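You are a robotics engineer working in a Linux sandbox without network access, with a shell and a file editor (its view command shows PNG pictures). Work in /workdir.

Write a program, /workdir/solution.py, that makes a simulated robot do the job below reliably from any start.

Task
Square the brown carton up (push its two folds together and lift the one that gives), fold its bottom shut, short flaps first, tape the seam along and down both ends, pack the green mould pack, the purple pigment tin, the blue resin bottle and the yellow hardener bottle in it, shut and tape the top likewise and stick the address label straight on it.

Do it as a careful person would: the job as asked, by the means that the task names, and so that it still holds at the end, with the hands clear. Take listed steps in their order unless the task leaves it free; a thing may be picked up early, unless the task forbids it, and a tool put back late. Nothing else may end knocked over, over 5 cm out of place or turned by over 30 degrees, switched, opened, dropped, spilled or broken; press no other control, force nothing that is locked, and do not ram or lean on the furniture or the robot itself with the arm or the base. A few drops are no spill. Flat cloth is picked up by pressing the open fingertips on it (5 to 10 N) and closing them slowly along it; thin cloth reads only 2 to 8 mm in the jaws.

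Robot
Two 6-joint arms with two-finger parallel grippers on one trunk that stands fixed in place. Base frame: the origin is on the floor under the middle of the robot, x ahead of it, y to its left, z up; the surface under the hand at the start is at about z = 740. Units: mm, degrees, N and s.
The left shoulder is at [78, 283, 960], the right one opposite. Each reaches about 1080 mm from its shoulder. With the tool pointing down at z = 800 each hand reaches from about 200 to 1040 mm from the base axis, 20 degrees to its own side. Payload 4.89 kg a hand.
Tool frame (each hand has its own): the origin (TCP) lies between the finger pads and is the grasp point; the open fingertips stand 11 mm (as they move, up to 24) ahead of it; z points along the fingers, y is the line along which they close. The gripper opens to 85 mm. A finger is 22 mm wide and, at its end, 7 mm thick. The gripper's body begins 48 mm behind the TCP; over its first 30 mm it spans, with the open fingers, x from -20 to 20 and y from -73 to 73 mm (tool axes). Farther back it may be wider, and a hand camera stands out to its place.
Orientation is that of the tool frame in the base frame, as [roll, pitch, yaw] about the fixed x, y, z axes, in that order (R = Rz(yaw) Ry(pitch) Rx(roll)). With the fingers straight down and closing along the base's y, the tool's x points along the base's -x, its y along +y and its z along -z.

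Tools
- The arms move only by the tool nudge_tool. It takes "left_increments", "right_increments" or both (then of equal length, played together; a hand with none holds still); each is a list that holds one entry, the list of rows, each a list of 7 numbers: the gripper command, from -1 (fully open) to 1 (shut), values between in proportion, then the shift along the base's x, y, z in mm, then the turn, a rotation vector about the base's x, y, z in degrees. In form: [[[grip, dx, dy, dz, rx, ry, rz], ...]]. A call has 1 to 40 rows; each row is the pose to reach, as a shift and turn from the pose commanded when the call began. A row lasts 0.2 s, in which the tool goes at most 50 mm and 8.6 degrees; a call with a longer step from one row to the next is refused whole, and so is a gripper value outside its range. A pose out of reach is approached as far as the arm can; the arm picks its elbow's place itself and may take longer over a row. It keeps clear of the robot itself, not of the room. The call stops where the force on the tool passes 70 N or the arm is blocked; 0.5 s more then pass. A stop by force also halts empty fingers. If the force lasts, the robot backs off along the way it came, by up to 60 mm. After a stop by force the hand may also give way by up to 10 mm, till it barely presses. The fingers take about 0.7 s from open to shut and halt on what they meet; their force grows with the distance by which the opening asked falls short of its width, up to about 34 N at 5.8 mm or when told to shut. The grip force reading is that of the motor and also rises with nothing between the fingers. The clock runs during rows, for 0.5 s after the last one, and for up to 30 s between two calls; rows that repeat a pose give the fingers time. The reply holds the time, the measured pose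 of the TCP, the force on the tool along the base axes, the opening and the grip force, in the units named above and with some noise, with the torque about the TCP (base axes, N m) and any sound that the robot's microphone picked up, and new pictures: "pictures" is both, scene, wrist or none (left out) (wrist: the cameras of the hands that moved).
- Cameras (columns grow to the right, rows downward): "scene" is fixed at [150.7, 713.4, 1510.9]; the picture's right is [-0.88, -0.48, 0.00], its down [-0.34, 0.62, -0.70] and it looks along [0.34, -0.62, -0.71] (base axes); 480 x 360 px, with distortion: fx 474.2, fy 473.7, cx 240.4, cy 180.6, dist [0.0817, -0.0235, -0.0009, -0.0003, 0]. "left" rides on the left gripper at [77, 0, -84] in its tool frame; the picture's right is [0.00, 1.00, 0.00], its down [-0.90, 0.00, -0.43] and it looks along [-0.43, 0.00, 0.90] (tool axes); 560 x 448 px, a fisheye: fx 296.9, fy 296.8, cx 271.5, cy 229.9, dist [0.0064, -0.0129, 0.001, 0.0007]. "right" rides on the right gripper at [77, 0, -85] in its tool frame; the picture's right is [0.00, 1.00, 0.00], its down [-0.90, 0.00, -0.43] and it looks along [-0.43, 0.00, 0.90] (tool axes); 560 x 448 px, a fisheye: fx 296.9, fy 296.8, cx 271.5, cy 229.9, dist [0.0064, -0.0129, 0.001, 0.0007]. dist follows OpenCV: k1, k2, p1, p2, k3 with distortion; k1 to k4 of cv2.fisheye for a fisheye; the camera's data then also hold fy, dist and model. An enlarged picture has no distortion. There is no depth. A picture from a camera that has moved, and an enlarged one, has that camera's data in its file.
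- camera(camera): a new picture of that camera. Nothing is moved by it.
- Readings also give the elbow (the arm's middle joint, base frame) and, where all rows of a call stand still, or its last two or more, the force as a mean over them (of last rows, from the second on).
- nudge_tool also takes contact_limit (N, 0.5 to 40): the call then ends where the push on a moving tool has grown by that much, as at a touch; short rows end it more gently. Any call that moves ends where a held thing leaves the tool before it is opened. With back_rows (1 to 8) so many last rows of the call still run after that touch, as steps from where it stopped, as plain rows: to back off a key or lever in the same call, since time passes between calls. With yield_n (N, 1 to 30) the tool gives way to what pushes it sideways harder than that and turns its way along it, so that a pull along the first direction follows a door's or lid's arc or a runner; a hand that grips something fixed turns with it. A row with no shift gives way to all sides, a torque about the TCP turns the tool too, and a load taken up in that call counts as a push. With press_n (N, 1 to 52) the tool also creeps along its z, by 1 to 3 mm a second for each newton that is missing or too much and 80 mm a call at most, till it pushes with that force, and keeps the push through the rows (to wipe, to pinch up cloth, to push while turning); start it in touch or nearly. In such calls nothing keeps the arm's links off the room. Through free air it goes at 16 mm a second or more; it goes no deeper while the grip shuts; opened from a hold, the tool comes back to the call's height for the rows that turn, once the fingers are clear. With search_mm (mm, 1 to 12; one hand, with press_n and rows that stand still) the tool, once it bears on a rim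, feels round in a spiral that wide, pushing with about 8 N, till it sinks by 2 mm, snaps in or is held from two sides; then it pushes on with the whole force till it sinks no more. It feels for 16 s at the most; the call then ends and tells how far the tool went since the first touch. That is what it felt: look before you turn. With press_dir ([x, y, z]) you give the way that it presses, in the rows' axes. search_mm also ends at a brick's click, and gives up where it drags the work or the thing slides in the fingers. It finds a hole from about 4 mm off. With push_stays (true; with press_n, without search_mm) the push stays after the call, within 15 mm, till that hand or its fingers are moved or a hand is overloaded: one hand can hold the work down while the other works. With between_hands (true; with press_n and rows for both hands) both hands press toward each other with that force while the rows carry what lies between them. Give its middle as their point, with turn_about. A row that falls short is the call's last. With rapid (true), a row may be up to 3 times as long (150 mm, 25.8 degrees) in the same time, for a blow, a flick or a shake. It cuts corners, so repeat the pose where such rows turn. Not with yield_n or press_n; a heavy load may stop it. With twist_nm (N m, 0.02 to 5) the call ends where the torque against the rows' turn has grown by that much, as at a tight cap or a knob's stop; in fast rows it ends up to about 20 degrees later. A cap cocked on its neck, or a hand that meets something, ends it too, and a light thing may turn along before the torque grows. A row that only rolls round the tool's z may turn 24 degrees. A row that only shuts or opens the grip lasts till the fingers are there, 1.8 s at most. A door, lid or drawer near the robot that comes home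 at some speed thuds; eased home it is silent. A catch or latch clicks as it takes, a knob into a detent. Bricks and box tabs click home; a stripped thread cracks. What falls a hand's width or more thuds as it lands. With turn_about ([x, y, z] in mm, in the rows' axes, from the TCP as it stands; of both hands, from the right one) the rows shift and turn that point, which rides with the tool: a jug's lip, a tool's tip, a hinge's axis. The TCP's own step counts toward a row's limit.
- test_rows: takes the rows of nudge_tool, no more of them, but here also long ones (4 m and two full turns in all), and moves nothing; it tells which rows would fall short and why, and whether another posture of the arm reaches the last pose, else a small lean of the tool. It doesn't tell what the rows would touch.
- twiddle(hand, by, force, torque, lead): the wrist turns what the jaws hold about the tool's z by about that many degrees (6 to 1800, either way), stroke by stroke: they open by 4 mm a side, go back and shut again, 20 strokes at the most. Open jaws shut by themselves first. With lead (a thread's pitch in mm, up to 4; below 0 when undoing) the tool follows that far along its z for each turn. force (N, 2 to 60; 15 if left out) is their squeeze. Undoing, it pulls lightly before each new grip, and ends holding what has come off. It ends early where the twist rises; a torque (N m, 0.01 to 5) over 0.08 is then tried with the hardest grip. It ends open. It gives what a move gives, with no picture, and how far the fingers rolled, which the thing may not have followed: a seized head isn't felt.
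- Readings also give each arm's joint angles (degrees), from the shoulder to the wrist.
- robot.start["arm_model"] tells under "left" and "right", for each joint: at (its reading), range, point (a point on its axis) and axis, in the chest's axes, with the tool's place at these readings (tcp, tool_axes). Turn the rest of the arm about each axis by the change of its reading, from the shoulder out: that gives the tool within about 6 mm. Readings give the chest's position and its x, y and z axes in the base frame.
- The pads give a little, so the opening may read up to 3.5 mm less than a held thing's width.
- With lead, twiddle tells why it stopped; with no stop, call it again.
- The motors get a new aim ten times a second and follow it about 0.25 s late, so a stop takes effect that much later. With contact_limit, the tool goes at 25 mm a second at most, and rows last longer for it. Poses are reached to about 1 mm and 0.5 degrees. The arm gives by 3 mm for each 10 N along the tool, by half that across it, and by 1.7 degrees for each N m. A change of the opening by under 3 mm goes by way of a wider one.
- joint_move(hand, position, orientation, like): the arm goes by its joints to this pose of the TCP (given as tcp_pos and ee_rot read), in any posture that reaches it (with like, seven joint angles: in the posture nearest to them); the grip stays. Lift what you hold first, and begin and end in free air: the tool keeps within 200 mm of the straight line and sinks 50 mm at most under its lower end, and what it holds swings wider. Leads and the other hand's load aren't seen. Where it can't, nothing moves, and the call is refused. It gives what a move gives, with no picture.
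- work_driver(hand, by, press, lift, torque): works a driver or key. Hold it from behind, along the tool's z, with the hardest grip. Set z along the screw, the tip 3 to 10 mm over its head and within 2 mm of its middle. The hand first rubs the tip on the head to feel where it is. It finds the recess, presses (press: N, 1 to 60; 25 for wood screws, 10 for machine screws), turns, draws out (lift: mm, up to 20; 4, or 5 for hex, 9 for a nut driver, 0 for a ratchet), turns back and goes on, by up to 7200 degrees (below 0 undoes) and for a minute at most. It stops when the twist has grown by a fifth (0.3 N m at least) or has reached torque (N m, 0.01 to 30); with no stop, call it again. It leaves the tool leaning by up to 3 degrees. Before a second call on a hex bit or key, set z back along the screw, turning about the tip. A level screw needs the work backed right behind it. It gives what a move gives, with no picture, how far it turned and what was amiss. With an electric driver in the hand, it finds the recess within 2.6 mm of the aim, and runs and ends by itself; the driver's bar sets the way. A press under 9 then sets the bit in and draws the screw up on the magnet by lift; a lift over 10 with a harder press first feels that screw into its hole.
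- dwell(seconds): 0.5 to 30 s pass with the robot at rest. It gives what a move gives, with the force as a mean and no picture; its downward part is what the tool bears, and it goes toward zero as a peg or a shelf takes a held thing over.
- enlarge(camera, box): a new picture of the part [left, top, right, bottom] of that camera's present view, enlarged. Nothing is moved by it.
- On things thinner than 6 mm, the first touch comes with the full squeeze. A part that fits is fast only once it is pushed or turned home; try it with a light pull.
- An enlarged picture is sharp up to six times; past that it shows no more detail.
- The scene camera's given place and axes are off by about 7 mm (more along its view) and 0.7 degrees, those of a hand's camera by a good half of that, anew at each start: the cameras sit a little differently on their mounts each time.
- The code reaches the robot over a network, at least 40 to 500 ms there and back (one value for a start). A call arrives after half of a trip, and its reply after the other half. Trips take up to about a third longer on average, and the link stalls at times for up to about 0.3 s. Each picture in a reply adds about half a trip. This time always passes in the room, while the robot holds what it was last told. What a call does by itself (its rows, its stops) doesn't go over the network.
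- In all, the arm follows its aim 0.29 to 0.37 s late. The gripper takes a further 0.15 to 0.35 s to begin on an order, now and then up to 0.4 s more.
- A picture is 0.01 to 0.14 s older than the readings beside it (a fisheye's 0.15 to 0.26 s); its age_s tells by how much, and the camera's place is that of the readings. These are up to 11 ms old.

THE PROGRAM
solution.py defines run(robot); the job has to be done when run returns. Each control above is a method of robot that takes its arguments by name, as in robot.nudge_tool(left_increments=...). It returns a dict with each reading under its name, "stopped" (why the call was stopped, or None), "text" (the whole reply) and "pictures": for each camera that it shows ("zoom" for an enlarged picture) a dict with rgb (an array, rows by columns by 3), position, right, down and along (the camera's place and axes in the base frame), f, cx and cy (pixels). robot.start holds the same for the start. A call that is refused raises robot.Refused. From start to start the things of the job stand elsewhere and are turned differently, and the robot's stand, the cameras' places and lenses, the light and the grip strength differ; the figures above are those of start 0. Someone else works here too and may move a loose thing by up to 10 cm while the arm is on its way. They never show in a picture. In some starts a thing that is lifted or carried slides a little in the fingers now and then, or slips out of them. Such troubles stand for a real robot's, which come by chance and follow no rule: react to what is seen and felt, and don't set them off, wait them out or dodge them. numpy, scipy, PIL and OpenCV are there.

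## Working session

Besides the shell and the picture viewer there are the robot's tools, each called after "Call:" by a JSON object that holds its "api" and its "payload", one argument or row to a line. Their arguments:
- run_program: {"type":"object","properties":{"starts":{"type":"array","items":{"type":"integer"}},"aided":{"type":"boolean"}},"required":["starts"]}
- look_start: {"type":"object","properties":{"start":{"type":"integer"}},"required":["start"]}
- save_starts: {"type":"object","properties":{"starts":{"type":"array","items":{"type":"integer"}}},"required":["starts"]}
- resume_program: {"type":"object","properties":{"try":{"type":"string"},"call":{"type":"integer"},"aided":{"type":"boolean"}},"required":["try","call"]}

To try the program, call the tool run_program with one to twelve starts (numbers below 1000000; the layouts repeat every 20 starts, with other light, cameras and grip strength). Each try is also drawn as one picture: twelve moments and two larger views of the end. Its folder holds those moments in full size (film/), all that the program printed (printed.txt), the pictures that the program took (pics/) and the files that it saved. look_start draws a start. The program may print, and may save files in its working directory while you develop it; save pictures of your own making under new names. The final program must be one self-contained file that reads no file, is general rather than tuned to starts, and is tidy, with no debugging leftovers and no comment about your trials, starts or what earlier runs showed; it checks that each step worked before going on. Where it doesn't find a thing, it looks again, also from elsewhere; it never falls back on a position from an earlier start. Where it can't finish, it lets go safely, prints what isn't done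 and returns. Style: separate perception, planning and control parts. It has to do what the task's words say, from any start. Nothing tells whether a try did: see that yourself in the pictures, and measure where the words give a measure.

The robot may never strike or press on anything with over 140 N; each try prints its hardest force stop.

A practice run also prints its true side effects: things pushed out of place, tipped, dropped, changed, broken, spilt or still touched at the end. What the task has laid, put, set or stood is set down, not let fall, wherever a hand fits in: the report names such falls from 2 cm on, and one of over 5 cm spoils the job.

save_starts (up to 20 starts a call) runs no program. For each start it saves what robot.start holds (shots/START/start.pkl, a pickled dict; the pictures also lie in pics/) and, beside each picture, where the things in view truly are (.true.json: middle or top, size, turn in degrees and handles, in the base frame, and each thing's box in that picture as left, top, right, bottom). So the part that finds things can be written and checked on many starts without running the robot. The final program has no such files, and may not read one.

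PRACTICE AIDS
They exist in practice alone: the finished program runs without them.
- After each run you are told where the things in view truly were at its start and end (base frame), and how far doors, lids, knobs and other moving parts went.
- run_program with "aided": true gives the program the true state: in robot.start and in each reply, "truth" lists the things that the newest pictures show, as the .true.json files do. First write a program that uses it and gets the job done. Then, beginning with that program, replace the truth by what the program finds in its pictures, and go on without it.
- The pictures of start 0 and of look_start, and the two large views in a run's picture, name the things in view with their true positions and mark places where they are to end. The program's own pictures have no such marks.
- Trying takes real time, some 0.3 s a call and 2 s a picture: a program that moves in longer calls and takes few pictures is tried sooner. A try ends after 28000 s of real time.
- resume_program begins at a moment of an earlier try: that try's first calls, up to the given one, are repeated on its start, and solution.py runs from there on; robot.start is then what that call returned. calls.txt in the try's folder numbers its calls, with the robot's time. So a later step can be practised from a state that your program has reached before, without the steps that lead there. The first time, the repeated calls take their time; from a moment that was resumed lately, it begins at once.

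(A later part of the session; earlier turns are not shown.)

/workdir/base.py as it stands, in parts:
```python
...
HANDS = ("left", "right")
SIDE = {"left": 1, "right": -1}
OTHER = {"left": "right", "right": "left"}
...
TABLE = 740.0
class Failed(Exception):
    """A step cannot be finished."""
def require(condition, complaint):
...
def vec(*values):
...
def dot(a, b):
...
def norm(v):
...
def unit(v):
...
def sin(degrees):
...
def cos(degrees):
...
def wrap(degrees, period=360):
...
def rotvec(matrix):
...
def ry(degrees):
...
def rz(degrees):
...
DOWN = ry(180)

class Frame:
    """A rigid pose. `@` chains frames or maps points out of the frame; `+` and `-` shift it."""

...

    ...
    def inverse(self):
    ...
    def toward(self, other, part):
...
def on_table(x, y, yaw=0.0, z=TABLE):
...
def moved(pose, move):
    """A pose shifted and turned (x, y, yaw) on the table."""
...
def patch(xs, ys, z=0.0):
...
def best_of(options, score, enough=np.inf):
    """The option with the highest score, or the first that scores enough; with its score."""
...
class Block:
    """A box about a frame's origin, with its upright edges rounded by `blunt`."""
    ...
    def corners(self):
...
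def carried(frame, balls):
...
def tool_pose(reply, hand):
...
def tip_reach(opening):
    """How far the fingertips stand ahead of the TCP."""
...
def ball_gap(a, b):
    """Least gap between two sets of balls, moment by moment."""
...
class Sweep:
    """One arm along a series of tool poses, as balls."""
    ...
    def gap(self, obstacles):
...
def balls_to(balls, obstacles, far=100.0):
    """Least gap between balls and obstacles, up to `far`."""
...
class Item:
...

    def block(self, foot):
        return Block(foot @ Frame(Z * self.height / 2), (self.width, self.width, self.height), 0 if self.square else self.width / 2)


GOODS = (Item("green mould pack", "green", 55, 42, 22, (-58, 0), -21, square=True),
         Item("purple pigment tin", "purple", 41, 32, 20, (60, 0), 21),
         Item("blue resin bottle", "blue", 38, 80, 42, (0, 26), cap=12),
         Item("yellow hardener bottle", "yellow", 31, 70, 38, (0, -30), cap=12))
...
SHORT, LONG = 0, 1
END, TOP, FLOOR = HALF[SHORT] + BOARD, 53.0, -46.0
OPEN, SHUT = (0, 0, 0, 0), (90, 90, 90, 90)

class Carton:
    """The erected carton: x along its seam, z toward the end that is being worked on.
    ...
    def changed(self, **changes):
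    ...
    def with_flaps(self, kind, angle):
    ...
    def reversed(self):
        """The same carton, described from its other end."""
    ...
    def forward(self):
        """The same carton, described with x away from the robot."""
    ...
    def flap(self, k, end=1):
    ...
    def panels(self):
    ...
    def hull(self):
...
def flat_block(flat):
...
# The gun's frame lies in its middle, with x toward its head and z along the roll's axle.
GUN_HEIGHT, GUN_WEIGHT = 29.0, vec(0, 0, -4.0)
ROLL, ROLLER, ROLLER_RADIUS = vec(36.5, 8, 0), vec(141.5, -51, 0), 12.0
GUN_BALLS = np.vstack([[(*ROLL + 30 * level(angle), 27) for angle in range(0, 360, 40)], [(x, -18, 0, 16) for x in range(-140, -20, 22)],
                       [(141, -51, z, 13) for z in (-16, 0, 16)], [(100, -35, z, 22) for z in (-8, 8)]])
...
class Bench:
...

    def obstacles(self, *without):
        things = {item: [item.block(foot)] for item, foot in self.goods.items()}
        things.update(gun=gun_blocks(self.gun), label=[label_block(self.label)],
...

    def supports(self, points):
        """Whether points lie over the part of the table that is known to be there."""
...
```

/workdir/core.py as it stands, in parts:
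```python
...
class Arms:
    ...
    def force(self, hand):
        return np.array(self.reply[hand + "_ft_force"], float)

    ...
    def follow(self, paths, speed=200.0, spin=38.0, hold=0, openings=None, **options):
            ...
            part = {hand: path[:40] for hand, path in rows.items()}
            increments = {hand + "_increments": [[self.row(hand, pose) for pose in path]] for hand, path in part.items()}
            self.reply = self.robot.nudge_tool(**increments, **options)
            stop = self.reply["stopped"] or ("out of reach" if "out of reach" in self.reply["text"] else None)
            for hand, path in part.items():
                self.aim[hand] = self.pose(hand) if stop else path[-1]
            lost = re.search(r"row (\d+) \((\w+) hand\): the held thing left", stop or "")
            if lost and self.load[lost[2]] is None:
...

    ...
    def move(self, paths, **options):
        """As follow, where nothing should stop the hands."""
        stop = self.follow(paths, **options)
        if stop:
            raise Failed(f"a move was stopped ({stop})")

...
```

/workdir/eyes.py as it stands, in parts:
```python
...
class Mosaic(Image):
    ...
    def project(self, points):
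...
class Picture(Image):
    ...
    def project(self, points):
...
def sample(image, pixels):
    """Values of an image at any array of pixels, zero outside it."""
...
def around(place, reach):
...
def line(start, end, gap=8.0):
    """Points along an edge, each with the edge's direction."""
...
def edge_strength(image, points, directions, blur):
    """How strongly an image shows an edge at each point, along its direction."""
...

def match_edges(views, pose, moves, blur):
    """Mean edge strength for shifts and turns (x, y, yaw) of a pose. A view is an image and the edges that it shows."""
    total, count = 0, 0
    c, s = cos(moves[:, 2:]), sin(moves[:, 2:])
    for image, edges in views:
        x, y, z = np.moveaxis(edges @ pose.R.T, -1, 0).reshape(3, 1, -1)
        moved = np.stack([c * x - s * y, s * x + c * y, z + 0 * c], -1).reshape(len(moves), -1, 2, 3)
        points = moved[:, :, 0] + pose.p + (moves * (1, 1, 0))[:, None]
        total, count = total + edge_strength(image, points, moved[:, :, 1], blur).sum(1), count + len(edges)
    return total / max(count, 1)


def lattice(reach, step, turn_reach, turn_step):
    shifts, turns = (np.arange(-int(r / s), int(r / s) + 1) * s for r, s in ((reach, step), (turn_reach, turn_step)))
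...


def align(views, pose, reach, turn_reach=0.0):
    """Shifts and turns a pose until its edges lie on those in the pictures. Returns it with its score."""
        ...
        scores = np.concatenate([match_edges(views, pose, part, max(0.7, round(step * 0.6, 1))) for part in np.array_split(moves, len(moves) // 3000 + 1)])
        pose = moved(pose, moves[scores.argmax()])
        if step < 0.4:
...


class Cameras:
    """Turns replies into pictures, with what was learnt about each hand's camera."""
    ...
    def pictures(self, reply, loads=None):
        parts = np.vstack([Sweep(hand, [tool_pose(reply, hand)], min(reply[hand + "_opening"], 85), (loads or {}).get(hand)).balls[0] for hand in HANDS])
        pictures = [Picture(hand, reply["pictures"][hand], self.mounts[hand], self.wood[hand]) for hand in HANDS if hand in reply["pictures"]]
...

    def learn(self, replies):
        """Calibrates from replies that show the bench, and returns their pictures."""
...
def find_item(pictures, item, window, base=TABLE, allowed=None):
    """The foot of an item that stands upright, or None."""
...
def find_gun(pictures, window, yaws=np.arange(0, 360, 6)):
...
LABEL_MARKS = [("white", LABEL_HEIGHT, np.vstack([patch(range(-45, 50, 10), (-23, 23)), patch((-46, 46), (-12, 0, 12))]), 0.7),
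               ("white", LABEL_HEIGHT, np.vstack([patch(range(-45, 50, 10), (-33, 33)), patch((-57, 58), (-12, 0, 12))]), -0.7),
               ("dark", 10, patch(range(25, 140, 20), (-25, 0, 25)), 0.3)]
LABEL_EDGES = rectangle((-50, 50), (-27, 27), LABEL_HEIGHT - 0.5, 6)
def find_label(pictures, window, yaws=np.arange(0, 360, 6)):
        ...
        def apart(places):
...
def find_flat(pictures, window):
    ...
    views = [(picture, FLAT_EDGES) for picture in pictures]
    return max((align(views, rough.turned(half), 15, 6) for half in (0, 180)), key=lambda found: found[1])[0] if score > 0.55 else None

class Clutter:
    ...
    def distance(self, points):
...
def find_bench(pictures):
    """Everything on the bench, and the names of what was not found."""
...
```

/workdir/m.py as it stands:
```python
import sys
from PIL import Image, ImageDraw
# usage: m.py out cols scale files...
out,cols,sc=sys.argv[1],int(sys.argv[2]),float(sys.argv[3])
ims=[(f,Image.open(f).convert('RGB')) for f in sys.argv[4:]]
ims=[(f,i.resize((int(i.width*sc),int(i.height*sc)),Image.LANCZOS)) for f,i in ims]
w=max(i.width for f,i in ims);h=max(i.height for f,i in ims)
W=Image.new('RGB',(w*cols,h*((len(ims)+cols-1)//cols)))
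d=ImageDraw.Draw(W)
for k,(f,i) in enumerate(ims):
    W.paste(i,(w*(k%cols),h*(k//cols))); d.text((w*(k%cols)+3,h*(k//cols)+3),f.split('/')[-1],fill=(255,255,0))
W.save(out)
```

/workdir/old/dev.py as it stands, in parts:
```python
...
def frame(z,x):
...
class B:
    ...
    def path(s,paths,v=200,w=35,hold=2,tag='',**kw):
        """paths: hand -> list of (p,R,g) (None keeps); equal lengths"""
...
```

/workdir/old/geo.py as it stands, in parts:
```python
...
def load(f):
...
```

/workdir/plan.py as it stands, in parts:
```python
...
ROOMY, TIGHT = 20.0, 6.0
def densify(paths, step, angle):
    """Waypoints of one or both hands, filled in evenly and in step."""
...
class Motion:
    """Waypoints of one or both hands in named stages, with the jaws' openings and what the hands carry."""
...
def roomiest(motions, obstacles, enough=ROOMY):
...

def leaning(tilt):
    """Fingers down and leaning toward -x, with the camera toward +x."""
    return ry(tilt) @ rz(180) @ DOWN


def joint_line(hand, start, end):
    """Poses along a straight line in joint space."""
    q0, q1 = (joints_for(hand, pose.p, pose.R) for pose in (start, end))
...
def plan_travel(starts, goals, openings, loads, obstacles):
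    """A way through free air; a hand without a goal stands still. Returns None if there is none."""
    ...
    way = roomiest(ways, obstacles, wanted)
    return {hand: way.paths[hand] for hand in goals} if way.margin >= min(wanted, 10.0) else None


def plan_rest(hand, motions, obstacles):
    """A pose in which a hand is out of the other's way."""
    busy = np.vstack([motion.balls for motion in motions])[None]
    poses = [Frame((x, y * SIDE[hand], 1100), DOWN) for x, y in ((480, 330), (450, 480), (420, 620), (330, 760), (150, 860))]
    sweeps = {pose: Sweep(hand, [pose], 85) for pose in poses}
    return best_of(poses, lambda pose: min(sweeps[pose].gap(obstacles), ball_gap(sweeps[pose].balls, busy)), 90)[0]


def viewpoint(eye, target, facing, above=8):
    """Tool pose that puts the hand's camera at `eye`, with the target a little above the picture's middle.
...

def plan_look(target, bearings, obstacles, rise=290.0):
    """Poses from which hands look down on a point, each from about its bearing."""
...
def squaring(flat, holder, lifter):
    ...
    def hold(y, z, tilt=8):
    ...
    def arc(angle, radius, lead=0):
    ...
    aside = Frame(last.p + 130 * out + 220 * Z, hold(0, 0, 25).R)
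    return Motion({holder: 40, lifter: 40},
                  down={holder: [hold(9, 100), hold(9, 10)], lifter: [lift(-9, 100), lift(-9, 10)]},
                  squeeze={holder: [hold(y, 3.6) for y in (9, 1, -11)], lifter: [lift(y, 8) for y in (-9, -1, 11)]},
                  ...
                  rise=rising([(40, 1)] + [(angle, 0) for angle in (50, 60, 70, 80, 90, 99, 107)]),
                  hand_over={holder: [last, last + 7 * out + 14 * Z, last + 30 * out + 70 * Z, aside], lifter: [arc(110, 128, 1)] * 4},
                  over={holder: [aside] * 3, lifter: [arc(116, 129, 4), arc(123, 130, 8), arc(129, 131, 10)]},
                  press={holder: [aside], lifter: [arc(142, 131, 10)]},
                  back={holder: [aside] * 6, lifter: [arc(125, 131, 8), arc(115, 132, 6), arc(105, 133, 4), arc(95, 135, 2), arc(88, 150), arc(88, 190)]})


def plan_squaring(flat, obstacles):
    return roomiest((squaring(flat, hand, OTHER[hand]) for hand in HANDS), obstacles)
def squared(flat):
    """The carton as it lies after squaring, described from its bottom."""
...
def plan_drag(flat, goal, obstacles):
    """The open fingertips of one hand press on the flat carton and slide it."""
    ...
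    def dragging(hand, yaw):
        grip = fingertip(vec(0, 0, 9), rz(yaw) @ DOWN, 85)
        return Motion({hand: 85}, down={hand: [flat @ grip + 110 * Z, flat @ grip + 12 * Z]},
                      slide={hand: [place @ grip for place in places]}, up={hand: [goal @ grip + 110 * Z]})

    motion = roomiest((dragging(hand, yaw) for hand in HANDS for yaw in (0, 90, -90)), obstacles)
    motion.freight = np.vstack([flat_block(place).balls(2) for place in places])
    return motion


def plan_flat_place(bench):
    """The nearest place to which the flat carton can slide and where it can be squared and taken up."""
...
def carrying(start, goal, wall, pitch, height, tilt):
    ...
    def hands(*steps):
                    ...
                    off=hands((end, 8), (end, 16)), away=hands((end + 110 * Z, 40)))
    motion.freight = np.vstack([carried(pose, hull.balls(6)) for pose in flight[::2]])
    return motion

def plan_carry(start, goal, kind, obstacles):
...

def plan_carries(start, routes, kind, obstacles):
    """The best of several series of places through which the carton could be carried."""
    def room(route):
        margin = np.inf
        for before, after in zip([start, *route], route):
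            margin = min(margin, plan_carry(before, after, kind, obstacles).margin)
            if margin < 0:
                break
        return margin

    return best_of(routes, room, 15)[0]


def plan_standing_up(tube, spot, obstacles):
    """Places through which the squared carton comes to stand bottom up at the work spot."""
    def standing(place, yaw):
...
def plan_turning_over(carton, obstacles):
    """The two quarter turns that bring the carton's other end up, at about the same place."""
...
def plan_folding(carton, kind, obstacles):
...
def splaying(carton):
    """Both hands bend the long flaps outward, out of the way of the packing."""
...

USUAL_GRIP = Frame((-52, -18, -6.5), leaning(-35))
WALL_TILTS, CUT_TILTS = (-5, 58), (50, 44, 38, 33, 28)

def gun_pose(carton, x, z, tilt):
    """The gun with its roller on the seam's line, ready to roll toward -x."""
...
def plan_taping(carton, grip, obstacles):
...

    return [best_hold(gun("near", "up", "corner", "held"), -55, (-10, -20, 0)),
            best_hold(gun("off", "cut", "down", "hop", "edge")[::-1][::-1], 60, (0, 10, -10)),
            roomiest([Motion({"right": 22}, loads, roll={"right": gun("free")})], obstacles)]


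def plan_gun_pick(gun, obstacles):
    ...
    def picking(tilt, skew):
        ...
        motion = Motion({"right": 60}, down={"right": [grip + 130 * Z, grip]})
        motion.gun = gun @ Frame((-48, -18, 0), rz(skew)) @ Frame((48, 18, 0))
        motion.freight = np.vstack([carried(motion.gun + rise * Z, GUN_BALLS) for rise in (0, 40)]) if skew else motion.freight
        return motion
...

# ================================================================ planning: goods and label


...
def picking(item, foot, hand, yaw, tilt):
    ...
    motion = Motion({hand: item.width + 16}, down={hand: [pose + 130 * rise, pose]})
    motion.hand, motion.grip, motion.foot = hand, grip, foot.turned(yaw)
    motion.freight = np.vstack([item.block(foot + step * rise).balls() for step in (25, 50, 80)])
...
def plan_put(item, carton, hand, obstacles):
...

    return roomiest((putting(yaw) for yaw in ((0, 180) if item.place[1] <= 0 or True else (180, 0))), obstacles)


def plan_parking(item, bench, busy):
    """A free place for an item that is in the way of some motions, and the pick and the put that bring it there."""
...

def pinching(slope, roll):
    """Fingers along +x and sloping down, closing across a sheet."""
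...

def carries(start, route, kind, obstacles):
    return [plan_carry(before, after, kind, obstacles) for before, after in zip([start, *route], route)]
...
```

View /workdir/v/t.png

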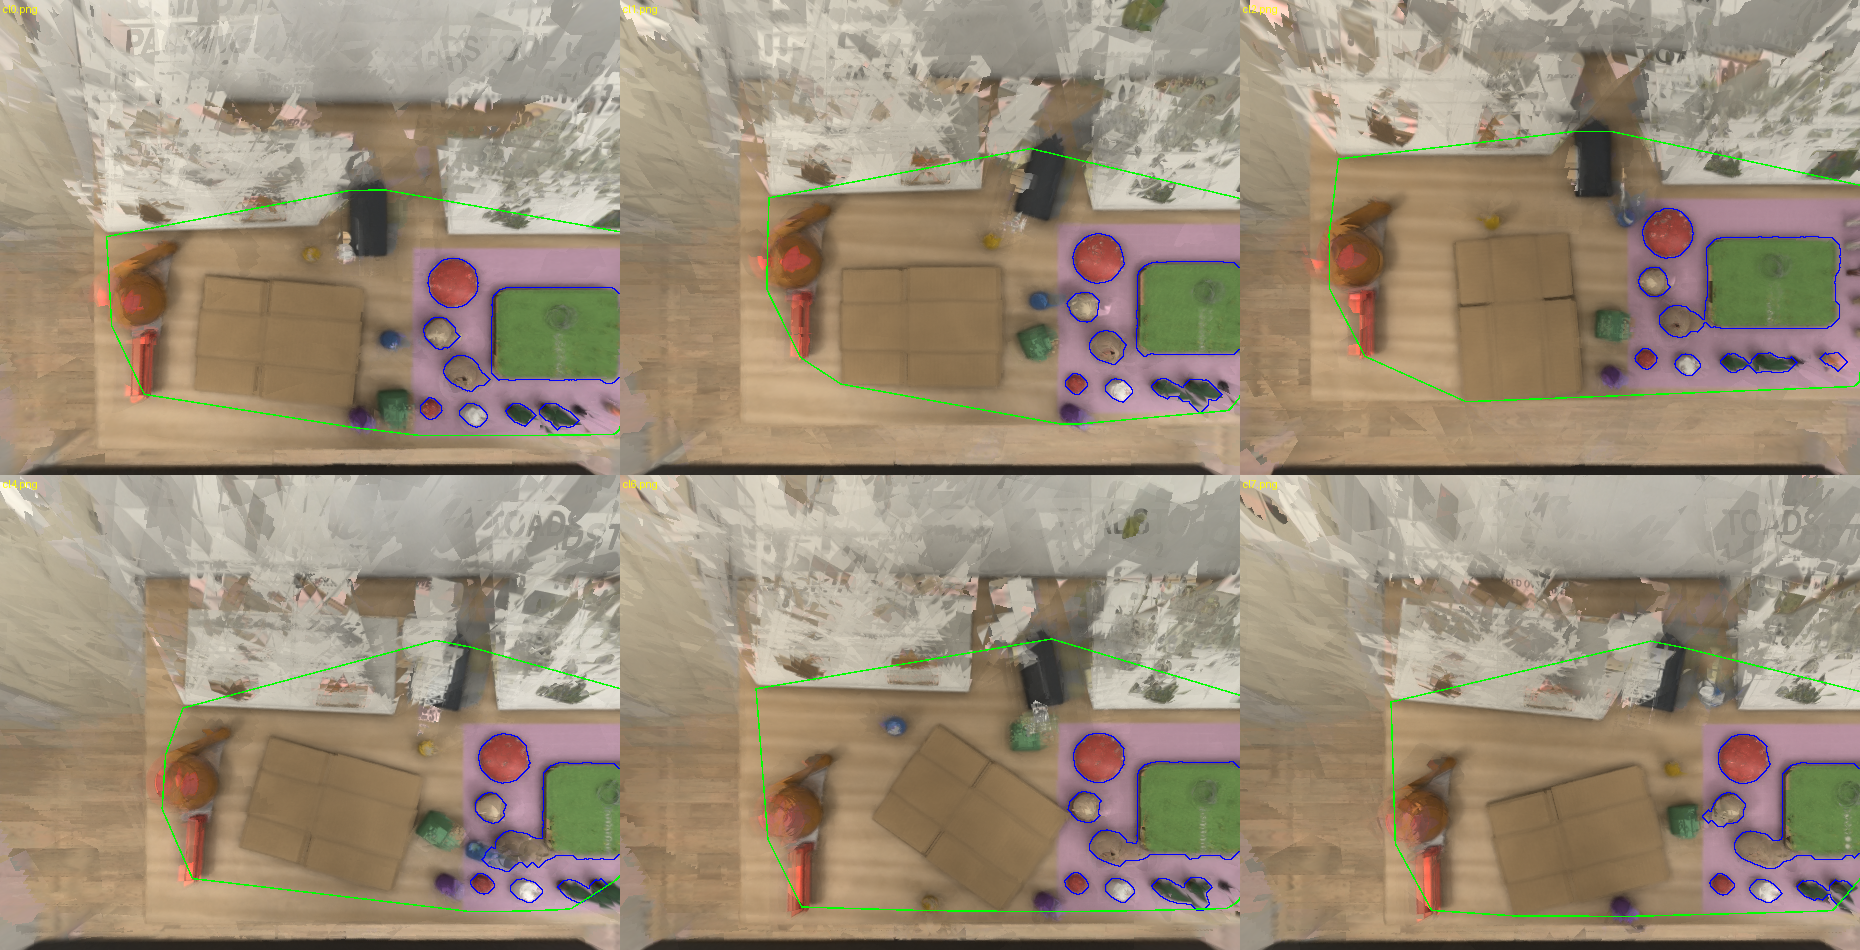

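```bash
cd /workdir && cat runs/041_start3/solution.py; echo ------; cat runs/042_start3/solution.py; echo -----; cat runs/042_start3/printed.txt | cut -c1-200 | tail -30; echo ----; cat runs/038_start3/printed.txt | cut -c1-210 | tail -42; ls runs/038_start3/pics | tail -30
```

```text
import sys; sys.path.insert(0,'/workdir')
from job import *
def lab(r):
    note(r); print('   ',[ (t['centre'],t['yaw'],t['tilt'],t['size'],t['foot_top_z']) for t in r.get('truth') or [] if t['name']=='address label'],r.get('heard'))
def run(robot):
    a=resume(robot); k=scenecam(3); T=layout(3); Bd=blocks_of(T); Bd.pop('address label'); B=[b for n,b in Bd.items() if n.split()[-1] not in ('pack','tin','bottle')]
    K=Frame((494.5,23,792.5),rz(-1)); box=Block(K,(200,140,106))
    a.load['right']=np.zeros((1,4))
    a.shift('right',130*Z)
    S=K@Frame((0,-33,53)); look=lambda:lab(zoom(robot,S.p+15*Z,32,k))
    H=lambda x,z,be=32:S@fingertip(vec(x,0,z)-21*vec(cos(be),0,-sin(be)),ry(be-90)@rz(90)@DOWN,0)
    a.travel({'right':H(0,80)},B+[box]); look()
    for ang in (46,38,25,12,4,1):
        a.move({'right':[H(50-66*cos(ang),66*sin(ang))]},speed=40,hold=2); show(a,ang,['right']); look()
    a.grip('right',20,3); show(a,'open',['right']); look()
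    a.load['right']=None
    for i in range(3):
        a.shift('right',vec(-8,0,4),speed=30,hold=2); show(a,'back',['right']); look()
------
import sys; sys.path.insert(0,'/workdir')
from job import *
def lab(r):
    note(r); print('   ',[ (t['centre'],t['yaw'],t['tilt'],t['foot_top_z']) for t in r.get('truth') or [] if t['name']=='address label'],r.get('heard'))
def run(robot):
    a=resume(robot); k=scenecam(3); T=layout(3); Bd=blocks_of(T); Bd.pop('address label'); B=[b for n,b in Bd.items() if n.split()[-1] not in ('pack','tin','bottle')]
    K=Frame((494.5,23,792.5),rz(-1)); box=Block(K,(200,140,106))
    S=K@Frame((0,-33,53)); look=lambda:lab(zoom(robot,S.p+15*Z,32,k))
    opts=[(p,r,y) for p in (0,10,20,30) for r in (0,15,30) for y in (0,180,90,-90)]
    Lp=lambda x,z,o:S@fingertip(vec(x,0,z),ry(o[0])@rx(-o[1])@rz(o[2])@DOWN,20)
    for o in opts: print(o,round(a.clearance({'left':[Lp(17,80,o),Lp(17,0,o)]},B,{'left':20})),end='; ')
    o,sc=best_of([o for o in opts if o[0]<=10 and o[1]==0],lambda o:a.clearance({'left':[Lp(17,80,o),Lp(17,0,o)]},B,{'left':20})); print(o,sc)
    a.travel({'left':Lp(17,60,o)},B+[box],{'left':20}); a.move({'left':[Lp(17,10,o)]})
    print(a.shift('left',-20*Z,contact_limit=6,speed=15)); show(a,'press'); look()
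    a.grip('right',16,3); show(a,'open'); look()
    for i in range(4):
        a.shift('right',vec(-6,0,1),speed=30,hold=2); show(a,'back',['right']); look()
    a.shift('right',vec(-20,0,60)); a.shift('left',60*Z); look()
    a.travel({'right':Frame((450,-300,1050),DOWN)},B+[box]); look()
    for x in (-33,0,33):
        a.move({'left':[Lp(x,25,o),Lp(x,8,o)]}); print(a.shift('left',-20*Z,contact_limit=6,speed=15)); show(a,'press',['left']); a.shift('left',25*Z)
    a.travel({'left':Frame((470,50,1000),ry(25)@DOWN)},B+[box]); lab(robot.camera(camera='left')); look()
-----
(0, 0, 0) -11; (0, 0, 180) 28; (0, 0, 90) 10; (0, 0, -90) 10; (0, 15, 0) 1; (0, 15, 180) 34; (0, 15, 90) 13; (0, 15, -90) 13; (0, 30, 0) 23; (0, 30, 180) 37; (0, 30, 90) 20; (0, 30, -90) 20; (10, 0, 0
stopped in row 5 (left hand): the force on the tool changed by as much as was asked; the commanded pose now lies on the row's line, as far along as the tool got
press t884 l p[518.  -6. 871.] e[0. 0. 0.] F[-0.4 -0.6 -0.1] T[ 0.02 -0.02 -0.01] o20.5
press t884 r p[440.  -9. 871.] e[0.2 0.  0. ] F[ 0.5 -0.6  0. ] T[ 0.02 -0.02 -0.03] o0.6
    [([497.0, -8.0, 855.0], -92.0, 4, [845.0, 866.0])] None
open t886 l p[517.  -6. 871.] e[-0.1  0.   0. ] F[-0.4 -0.2 -0.5] T[ 0.03  0.   -0.02] o20.5
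open t886 r p[440.  -9. 871.] e[ 0.1  0.  -0.3] F[0.1 0.  0. ] T[-0.04  0.01  0.  ] o16.2
    [([495.0, -8.0, 852.0], -92.0, 8, [845.0, 859.0])] None
back t888 r p[436.  -8. 872.] e[ 1.5  0.6 -0.3] F[ 0.1  0.2 -0.8] T[0.02 0.01 0.  ] o16.2
    [([494.0, -8.0, 851.0], -92.0, 7, [845.0, 857.0])] None
back t890 r p[429.  -9. 872.] e[ 0.8 -0.2 -1.2] F[-0.1  0.   0. ] T[ 0.03 -0.03 -0.01] o16.2
    [([494.0, -8.0, 849.0], -92.0, 0, [845.0, 853.0])] None
back t892 r p[423.  -9. 873.] e[ 0.9  0.  -1.2] F[ 1.1 -0.7  0.5] T[0.01 0.01 0.  ] o16.2
    [([494.0, -8.0, 846.0], -92.0, 0, [845.0, 848.0])] None
back t894 r p[416.  -8. 875.] e[ 0.4  0.2 -0.1] F[ 0.6 -0.2  0.3] T[-0.01  0.01 -0.04] o16.2
    [([494.0, -8.0, 846.0], -92.0, 0, [845.0, 848.0])] None
    [([494.0, -8.0, 846.0], -92.0, 0, [845.0, 848.0])] None
    [([494.0, -8.0, 846.0], -92.0, 0, [845.0, 848.0])] None
stopped in row 5 (left hand): the force on the tool changed by as much as was asked; the commanded pose now lies on the row's line, as far along as the tool got
press t904 l p[464.  -8. 871.] e[0. 0. 0.] F[-0.9 -1.1  1.7] T[ 0.05  0.   -0.02] o20.5
stopped in row 5 (left hand): the force on the tool changed by as much as was asked; the commanded pose now lies on the row's line, as far along as the tool got
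press t908 l p[497. -12. 871.] e[0. 0. 0.] F[0.2 0.1 2.1] T[0.04 0.01 0.  ] o20.5
stopped in row 4 (left hand): the force on the tool changed by as much as was asked; the commanded pose now lies on the row's line, as far along as the tool got
press t912 l p[531. -10. 871.] e[0. 0. 0.] F[-1.1  0.4  0.9] T[ 0.04 -0.01 -0.01] o20.5
    [([494.0, -8.0, 845.0], -92.0, 0, [845.0, 846.0])] None
    [([494.0, -8.0, 845.0], -92.0, 0, [845.0, 846.0])] None
----
None
93 t706 l p[488.  58. 867.] e[-0.8 -1.   0.3] F[ 1.5 -0.2  7.2] T[0.03 0.   0.02] o60.5
93 t706 r p[489.  -8. 869.] e[0.1 0.8 1.9] F[-1.6  0.3  5.4] T[-0.01  0.1  -0.01] o60.1
    C[489.  90. 792.] y0 t90 babofl=90 batofl=86 bawa=90 frbofl=90 frtofl=88 letofl=90 lewa=90 ritofl=90 riwa=90
    C[489.  90. 792.] y0 t90 babofl=90 batofl=86 bawa=90 frtofl=89 letofl=90 lewa=90 ritofl=90 riwa=90
    C[489.  90. 792.] y0 t90 babofl=90 batofl=40 bawa=90 frbofl=90 frtofl=45 letofl=86 lewa=90 ritofl=86 riwa=90
gun t730 r p[453. 245. 768.] e[-1.3  1.3 -0.9] F[-0.4 -0.2  0.2] T[ 0.04  0.13 -0.09] o21.8
lift t735 r p[484. 244. 968.] e[-0.2  0.1 -1.1] F[-0.5 -0.8 -4.4] T[-0.1   0.28  0.  ] o21.8
19 4.0 [ 48.3 -17.4  25.2] [-28.2   0.3 -27.3]
grip 34.44081338299311 [-51.8 -18.   -6.5]
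hold t747 l p[431.  27. 886.] e[-0.7  1.6 -1.1] F[ 0.8 -0.7  1. ] T[-0.04  0.03 -0.04] o85.0
hold t753 l p[429.  25. 868.] e[-0.5 -0.4  4.9] F[-2.7  1.5 14.7] T[0.15 0.14 0.02] o42.3
    C[489.  90. 792.] y0 t90 batofl=90 bawa=90 frbofl=90 frtofl=90 letofl=90 lewa=90 ritofl=90 riwa=90
 (110.5, 0, -5, 90, 4) got 3.4 F [ 3.4 -0.7 -0.5] T [ 0.03 -0.49  0.01] o 21.8 off [-1.  0. -0.] roller [110.5   0.6   3. ] c 1.70
 (110.5, 25, -5, 90, 4.5) got 3.1 F [ 3.1  0.5 -0.1] T [-0.02 -0.59 -0.01] o 21.8 off [-3.4  0.  -0. ] roller [109.9  -0.2  28.2] c 1.70
 (88, 65, -5, 0, 6) got 6.1 F [1.  1.2 6.1] T [ 0.02  0.28 -0.02] o 21.8 off [-3.4  0.   0. ] roller [87.   1.2 67.3] c 0.31
 (40, 65, 10, 0, 8) got 7.8 F [-0.3 -0.8  7.8] T [-0.06  0.08  0.02] o 21.8 off [-3.4  0.  -0. ] roller [39.1  1.2 66.5] c 0.20
 (0, 65, 25, 0, 7) got -0.8 F [-0.2 -0.3 -0.8] T [0.04 0.22 0.  ] o 21.8 off [-3.4  0.  -2.4] roller [-1.9  1.3 66.8] c 0.31
 (-40, 65, 42, 0, 6) got 4.2 F [0.1 0.2 4.2] T [ 0.03 -0.34 -0.01] o 21.8 off [-3.4  0.  -3.6] roller [-43.2  -0.7  64.8] c 0.65
 (-80, 65, 58, 0, 5) got 5.6 F [-0.6  0.9  5.6] T [ 0.07 -0.53  0.02] o 21.8 off [-3.4  0.  -2.9] roller [-84.6  -0.7  63.6] c 1.09
hold t793 l p[548.  27. 866.] e[-1.   1.7  4.2] F[0.2 1.  6.3] T[ 0.05 -0.03  0.01] o44.4
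 (-92, 65, 58, 0, 4.5) got 4.6 F [0.6 0.3 4.6] T [ 0.01 -0.58 -0.02] o 21.8 off [-3.4  0.  -2.9] roller [-95.4  -0.5  63.7] c 1.09
 (-110.5, 31, 58, -90, 3) got 3.3 F [-3.3  0.8  0.8] T [0.07 0.67 0.17] o 21.8 off [-3.7  0.  -2.9] roller [-112.1    0.5   33.7] c 0.92
 (-110.5, 12, 58, -90, 4.5) got 6.5 F [-6.5  0.2  1.7] T [0.08 0.87 0.12] o 21.8 off [-5.5  0.  -2.9] roller [-111.3    1.    15.2] c 0.92
 (-110.5, -3, 58, -90, 4.5) got 2.2 F [-2.2  0.1  0. ] T [0.02 0.55 0.05] o 21.8 off [-3.4  0.  -2.9] roller [-111.4   -0.4    1.2] c 0.92
 (-110.5, -3, 44, -90, 3) got 4.2 F [-4.2  0.3 -0.9] T [0.05 0.93 0.11] o 22.2 off [-3.4  0.  -2.9] roller [-109.8    1.4   -1.9] c 1.30
heard 44 snap, rip
 (-138.5, -3, 49, -90, 0) got -0.9 F [ 0.9  0.2 -0.4] T [0.03 0.28 0.01] o 22.2 off [-3.4  0.  -2.9] roller [-139.3   -0.    -1.5] c 1.17
back t825 r p[452. 244. 770.] e[1.4 0.7 1.7] F[ 0.7 -0.6 -2.4] T[-0.12 -0.09 -0.01] o22.1
    C[490.  90. 792.] y0 t90 batofl=90 bawa=90 frtofl=90 letofl=90 lewa=90 ritofl=90
390_right.json
390_right.png
396_zoom.json
396_zoom.png
398_zoom.json
398_zoom.png
401_zoom.json
401_zoom.png
407_right.json
407_right.png
408_right.json
408_right.png
417_zoom.json
417_zoom.png
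437_zoom.json
437_zoom.png
447_zoom.json
447_zoom.png
```

```bash
cd /workdir && cat runs/040_start3/solution.py; ls runs/038_start3/pics/*.png runs/042_start3/pics/*.png | xargs -n1 basename | tr '\n' ' '; python3 m.py v/t.png 3 1 runs/038_start3/pics/407_right.png runs/038_start3/pics/408_right.png runs/038_start3/pics/390_right.png $(ls runs/042_start3/pics/*left.png | tail -1) $(ls runs/038_start3/pics/*zoom.png | tail -2)
```

```text
import sys; sys.path.insert(0,'/workdir')
from job import *
def lab(r):
    note(r); print('   ',[ (t['centre'],t['yaw'],t['tilt'],t['size'],t['foot_top_z']) for t in r.get('truth') or [] if t['name']=='address label'],r.get('heard'))
def run(robot):
    a=resume(robot); k=scenecam(3); T=layout(3); Bd=blocks_of(T); Bd.pop('address label'); B=[b for n,b in Bd.items() if n.split()[-1] not in ('pack','tin','bottle')]
    K=Frame((494.5,23,792.5),rz(-1)); box=Block(K,(200,140,110))
    L=Frame((655,-194,814),rz(4))
    for be in (10,20,30,45):
        for s in (90,-90):
            P=L@fingertip(vec(-38,0,0),ry(be-90)@rz(s)@DOWN,0); Q=K@fingertip(vec(-38,-33,62),ry(be-90)@rz(s)@DOWN,0)
            print(be,s,a.clearance({'right':[P]},B+[box],{'right':30}),joints_for('right',P.p,P.R),a.clearance({'right':[Q]},B,{'right':30}),joints_for('right',Q.p,Q.R))
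    be=25; s=90
    P=L@fingertip(vec(-38,0,0),ry(be-90)@rz(s)@DOWN,0)
    a.travel({'right':P+-40*L.R[:,0]},B+[box],{'right':30}); a.move({'right':[P]},speed=50,hold=1); show(a,'at',['right'])
    lab(zoom(robot,(620,-194,815),30,k)); robot.camera(camera='right')
    a.grip('right',0,4); show(a,'shut',['right']); lab(zoom(robot,(620,-194,815),30,k)); robot.camera(camera='right')
    a.load['right']=np.zeros((1,4))
    for i in range(3):
        print(a.shift('right',-20*L.R[:,0]+2*Z,speed=25,hold=2)); show(a,'pull',['right']); lab(zoom(robot,(620-20*i,-194,815),30,k))
    robot.camera(camera='right')
390_right.png 396_zoom.png 398_zoom.png 401_zoom.png 407_right.png 408_right.png 417_zoom.png 437_zoom.png 447_zoom.png 487_zoom.png 489_zoom.png 491_zoom.png 493_zoom.png 495_zoom.png 497_zoom.png 500_zoom.png 503_zoom.png 514_left.png 515_zoom.png 
```

View /workdir/v/t.png

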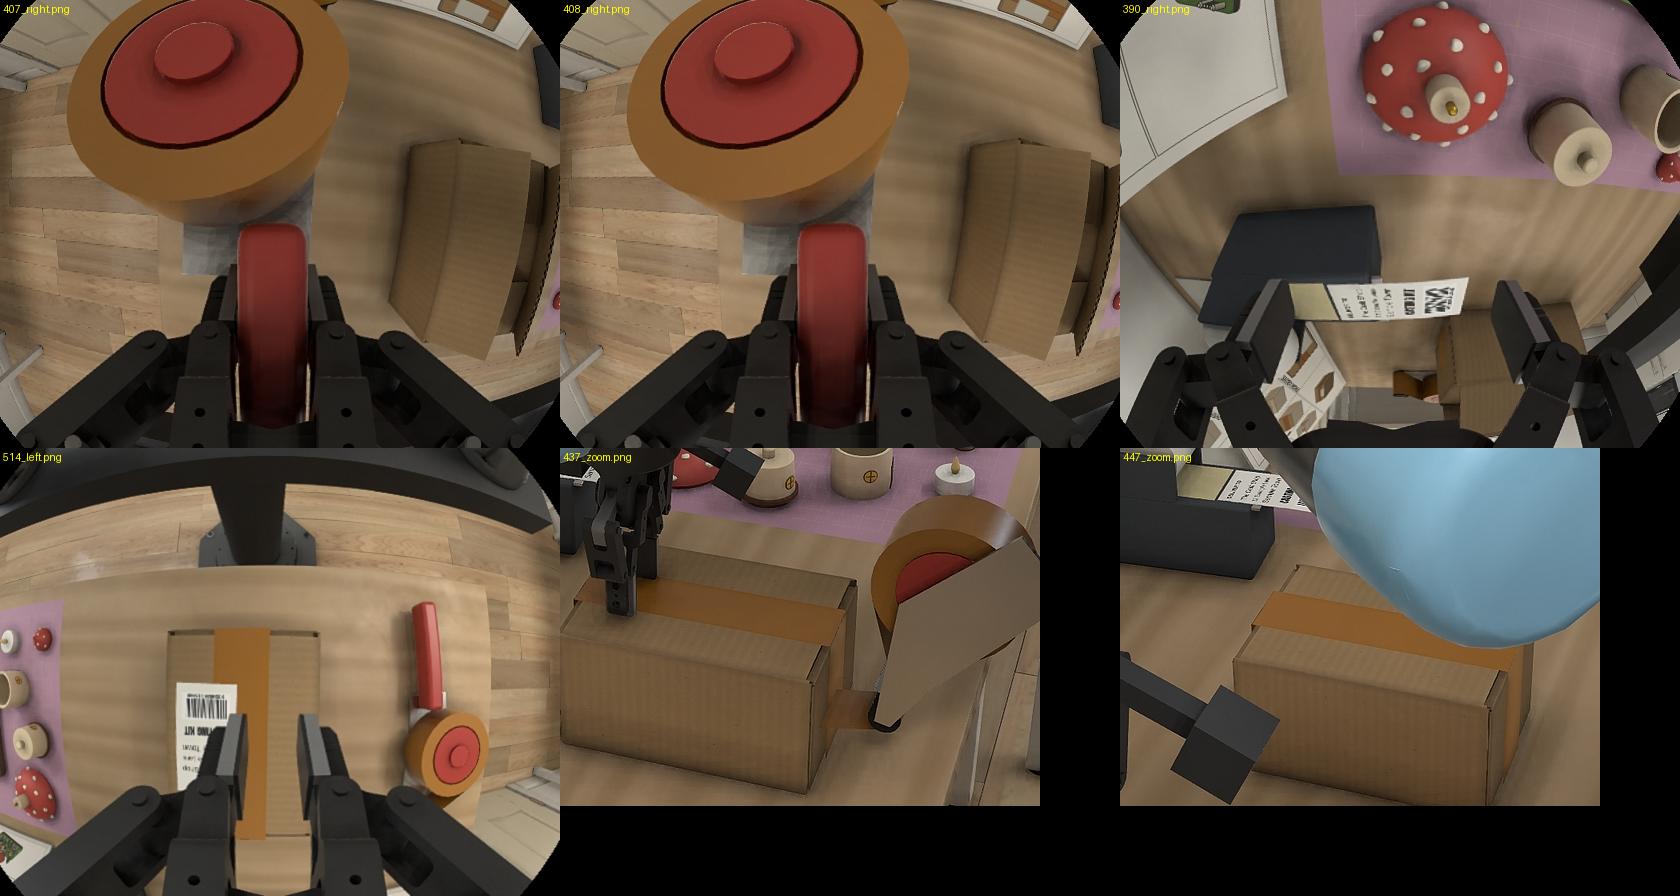

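```bash
cd /workdir && df -h . | tail -1 && python3 - <<'EOF'
import re
s=open('eyes.py').read()
old=s[s.index('def match_edges('):s.index('def lattice(')]
new='''def match_edges(views, pose, moves, blur):
    """Mean edge strength for shifts and turns (x, y, yaw) of a pose in its own plane. A view is an image and its edges."""
    total, count = 0, 0
    c, s = cos(moves[:, 2:]), sin(moves[:, 2:])
    for image, edges in views:
        x, y, z = np.moveaxis(edges, -1, 0).reshape(3, 1, -1)
        turned = np.stack([c * x - s * y, s * x + c * y, z + 0 * c], -1).reshape(len(moves), len(edges), 2, 3)
        points = pose @ (turned[:, :, 0] + (moves * (1, 1, 0))[:, None])
        total, count = total + edge_strength(image, points, turned[:, :, 1] @ pose.R.T, blur).sum(1), count + len(edges)
    return total / max(count, 1)


'''
s=s.replace(old,new)
s=s.replace("pose = moved(pose, moves[scores.argmax()])","pose = pose @ on_table(*moves[scores.argmax()], 0)")
s+='''

# ================================================================ perception: the carton and what the hands hold


def in_sight(picture, points, blocks):
    """Which points a picture shows, with some blocks in the way."""
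    shown = sample(picture.open, picture.project(points)) > 0.99
    for block in blocks:
        eye, rays = block.frame.inverse() @ picture.frame.p, (points - picture.frame.p) @ block.frame.R + 1e-9
        cuts = (np.array([-block.half, block.half])[:, None] - eye) / rays
        enter, leave = cuts.min(0).max(-1), cuts.max(0).min(-1)
        shown &= (enter > leave) | ((1 - enter) * norm(rays) < 2.5)
    return shown


def panel_views(pictures, carton, panels, frame=Frame()):
    """The edges of some of the carton's panels that each picture shows, in a frame."""
    edges = []
    for panel in panels:
        x, y, z = panel.half
        for face in (-x, x):
            edges.append(outline(panel.frame @ [(face, -y, -z), (face, y, -z), (face, y, z), (face, -y, z)], 12))
    edges, blocks = np.vstack(edges), carton.panels()
    local = (edges - [frame.p, (0, 0, 0)]) @ frame.R
    return [(picture, local[in_sight(picture, edges[:, 0], blocks)]) for picture in pictures]


def panel_score(pictures, carton, panels, blur):
    return match_edges(panel_views(pictures, carton, panels), Frame(), np.zeros((1, 3)), blur)[0]


def place_carton(pictures, carton, reach, turn_reach):
    """Shifts and turns the carton on the table to fit the pictures. Returns it with its score."""
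    level_frame = Frame(carton.frame.p)
    found, score = align(panel_views(pictures, carton, carton.panels(), level_frame), level_frame, reach, turn_reach)
    return carton.changed(frame=found @ level_frame.inverse() @ carton.frame), score


def best_value(score, middle, reach):
    """The angle near a guess with the highest score(angle, blur)."""
    for step, blur in ((4.0, 1.5), (1.0, 0.7)):
        middle = best_of(middle + np.arange(-reach, reach + 0.1, step), lambda angle: score(angle, blur))[0]
        reach = step
    return middle


def find_skew(pictures, carton):
    """The lying carton, with how far its walls lean."""
    def leaning_by(skew):
        return carton.changed(skew=skew, frame=carton.frame + (carton.wall(under).p - carton.changed(skew=skew).wall(under).p))

    under = min((1, 3), key=lambda k: carton.wall(k).p[2])
    carton = max((place_carton(pictures, leaning_by(skew), 36, 9) for skew in range(-24, 25, 6)), key=lambda fit: fit[1])[0]
    return max((place_carton(pictures, leaning_by(carton.skew + more), 6, 2) for more in range(-4, 5)), key=lambda fit: fit[1])


def find_flaps(pictures, carton, walls, reach=32):
    """The carton with the measured angles of some of its upper flaps."""
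    for wall in walls:
        def bent(angle):
            return carton.changed(upper=np.where(np.arange(4) == wall, angle, carton.upper))

        carton = bent(best_value(lambda angle, blur: panel_score(pictures, bent(angle), [bent(angle).flap(wall)], blur), carton.upper[wall], reach))
    return carton


def taped_share(pictures, carton, start, end):
    """The share of a line on the carton along which it is more orange than at both sides."""
    points = line(start, end, 4)[:, 0]
    lanes = [carton.frame @ (points + y * Y) for y in (-10, 10, -48, 48)]
    tints = np.full((len(pictures), len(points)), np.nan)
    for tint, picture in zip(tints, pictures):
        shown = np.all([in_sight(picture, lane, carton.panels()) for lane in lanes], 0)
        warmth = [sample(picture.logs, picture.project(lane)) @ vec(1, 0, -1) for lane in lanes]
        tint[shown] = (np.min(warmth[:2], 0) - np.max(warmth[2:], 0))[shown]
    seen = np.isfinite(tints).any(0)
    return (np.nanmax(tints[:, seen], 0) > 0.15).mean() if seen.mean() > 0.5 else None


def find_tape(pictures, carton):
    """The taped shares of the seam and of its two ends; None for one that no picture shows."""
    lines = [((-90, 0, TOP + 2), (90, 0, TOP + 2))] + [((s * END, 0, TOP - 8), (s * END, 0, TOP - 42)) for s in (1, -1)]
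    return [taped_share(pictures, carton, *ends) for ends in lines]


def find_grip(picture, tool):
    """The tool's pose in the gun's frame, from the rim of the roll's hub in the hand's own camera; None if it shows no hub."""
    def grip(values):
        return Frame(USUAL_GRIP.p + values[:3], ry(values[3]) @ USUAL_GRIP.R)

    def misses(values):
        eye = grip(values) @ tool.inverse() @ picture.frame
        rays = sights @ eye.R.T
        points = eye.p + rays * ((HUB_FACE - eye.p[2]) / rays[:, 2:])
        return np.append(norm((points - ROLL)[:, :2]) - HUB_RADIUS, values * (0.02, 0.5, 0.05, 0.02))

    logs = cv2.GaussianBlur(picture.logs, (0, 0), 1.0)
    red = ndimage.binary_opening((logs[..., 0] - logs[..., 1] > 0.3) & (logs[..., 2] > logs[..., 1] - 0.1), iterations=3)
    blobs = cv2.findContours(red.astype(np.uint8), cv2.RETR_EXTERNAL, cv2.CHAIN_APPROX_NONE)[0]
    blobs = [blob[:, 0] for blob in blobs if cv2.contourArea(blob) > 5000 and blob[:, 0, 1].min() < picture.middle[1] - 100]
    if not blobs:
        return None
    rim = max(blobs, key=len)
    sights = picture.sights(rim[rim[:, 1] > 4].astype(float))
    fit = least_squares(misses, np.zeros(4), loss="soft_l1", f_scale=0.3)
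    return grip(fit.x) if np.median(np.abs(fit.fun)) < 0.6 else None


def find_stuck_label(pictures, place):
    """The label on the carton near its intended place, or None."""
    marks = [(colour, 0, points, weight) for colour, _, points, weight in LABEL_MARKS[:2]]
    label, score = spot(pictures, marks, around(place.p, 50), place.yaw + np.arange(-40, 41, 5), base=place.p[2])
    return align([(picture, LABEL_EDGES * (1, 1, 0)) for picture in pictures], label, 4, 4)[0] if score > 0.3 else None
'''
open('eyes.py','w').write(s)

s=open('base.py').read()
s=s.replace('''GUN_HEIGHT, GUN_WEIGHT = 29.0, vec(0, 0, -4.0)
''','''GUN_HEIGHT, GUN_WEIGHT, HUB_RADIUS, HUB_FACE = 29.0, vec(0, 0, -4.0), 37.0, 24.0
USUAL_GRIP = Frame((-52, -18, -6.5), leaning(-35))
''')
s=s.replace('''class Frame:
''','''def leaning(tilt):
    """Fingers down and leaning toward -x, with the camera toward +x."""
    return ry(tilt) @ rz(180) @ DOWN


class Frame:
''')
open('base.py','w').write(s)

s=open('plan.py').read()
s=s.replace('''def leaning(tilt):
    """Fingers down and leaning toward -x, with the camera toward +x."""
    return ry(tilt) @ rz(180) @ DOWN


''','''class Series(list):
    """Motions that follow one another."""

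    @property
    def margin(self):
        return min(motion.margin for motion in self)

    @property
    def balls(self):
        return np.vstack([motion.balls for motion in self])


def sparing(planner):
    """A plan that keeps clear of the goods if there is room for one, else one that takes no notice of them.

    A planner's arguments name the things that it may disregard."""
    plan = planner()
    return plan if plan.margin >= 12 else max(plan, planner(*GOODS), key=lambda option: option.margin)


def thin_out(paths, step=47.0, angle=8.3):
    """Resamples paths evenly, leaving out their start."""
    count = len(next(iter(paths.values())))
    lengths = [max(max(d / step, a / angle) for d, a in (path[k].apart(path[k + 1]) for path in paths.values())) for k in range(count - 1)]
    marks = np.concatenate([[0], np.cumsum(np.maximum(lengths, 1e-6))])
    places = np.interp(np.linspace(0, marks[-1], int(marks[-1]) + 2), marks, np.arange(count)).clip(0, count - 1 - 1e-9)[1:]
    return {hand: [path[int(s)].toward(path[int(s) + 1], s % 1) for s in places] for hand, path in paths.items()}


''')
s=s.replace("USUAL_GRIP = Frame((-52, -18, -6.5), leaning(-35))\n","")
s=s.replace('''    return {hand: way.paths[hand] for hand in goals} if way.margin >= min(wanted, 10.0) else None
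''','''    return thin_out({hand: way.paths[hand] for hand in goals}) if way.margin >= min(wanted, 10.0) else None


def plan_trip(starts, goals, openings, loads, obstacles):
    """Ways that bring hands to their goals: both at once, or else in turn, or else by way of poses at the sides."""
    wide = {hand: Frame((420, 620 * SIDE[hand], 1100), DOWN) for hand in HANDS}
    trips = [[goals]] + [[{hand: goals[hand]} for hand in order] for order in itertools.permutations(goals) if len(goals) > 1]
    trips += [[{hand: wide[hand]}, {OTHER[hand]: goals[OTHER[hand]]}, {hand: goals.get(hand, wide[hand])}] for hand in HANDS if OTHER[hand] in goals]
    for trip in trips + [[wide, goals]]:
        ways, poses = [], dict(starts)
        for leg in trip:
            ways.append(plan_travel(poses, leg, openings, loads, obstacles))
            poses.update(leg)
            if ways[-1] is None:
                break
        else:
            return ways
    raise Failed("there is no free way for the hands")
''')
s=s.replace('''def plan_rest(hand, motions, obstacles):
    """A pose in which a hand is out of the other's way."""
    busy = np.vstack([motion.balls for motion in motions])[None]
    poses = [Frame((x, y * SIDE[hand], 1100), DOWN) for x, y in ((480, 330), (450, 480), (420, 620), (330, 760), (150, 860))]
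    sweeps = {pose: Sweep(hand, [pose], 85) for pose in poses}
    return best_of(poses, lambda pose: min(sweeps[pose].gap(obstacles), ball_gap(sweeps[pose].balls, busy)), 90)[0]
''','''def plan_rest(hand, present, busy, obstacles):
    """A pose in which a hand is out of the way of the other's motions; its present one if that will do."""
    def room(pose):
        sweep = Sweep(hand, [pose], 85)
        return min(sweep.gap(obstacles) + 50, ball_gap(sweep.balls, busy.balls[None]))

    poses = [Frame((x, y * SIDE[hand], 1100), DOWN) for x, y in ((480, 330), (450, 480), (420, 620), (330, 760), (150, 860))]
    return best_of([present, *poses], room, 90)[0]
''')
s=s.replace('''def plan_look(''','''def plan_survey(shift):
    """Poses from which the two hands look over the whole bench."""
    stations = (((330, 270, 1230), (520, 200), 0), ((560, 420, 1220), (600, 130), -70), ((680, 300, 1230), (560, 180), -130),
                ((620, 400, 1180), (620, 250), -20), ((470, 50, 1160), (470, 50), -20), ((420, 330, 1160), (760, 220), 10))

    def pose(hand, eye, target, facing):
        mirror = vec(1, SIDE[hand], 1)
        return viewpoint((eye + shift) * mirror, vec(*target, TABLE) * mirror, facing * SIDE[hand])

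    return [{"left": pose("left", *stations[i]), "right": pose("right", *stations[j])} for i, j in enumerate((0, 1, 2, 4, 3, 5))]


def plan_look(''')
s=s.replace('''    return [best_hold(gun("near", "up", "corner", "held"), -55, (-10, -20, 0)),
            best_hold(gun("off", "cut", "down", "hop", "edge")[::-1][::-1], 60, (0, 10, -10)),
            roomiest([Motion({"right": 22}, loads, roll={"right": gun("free")})], obstacles)]
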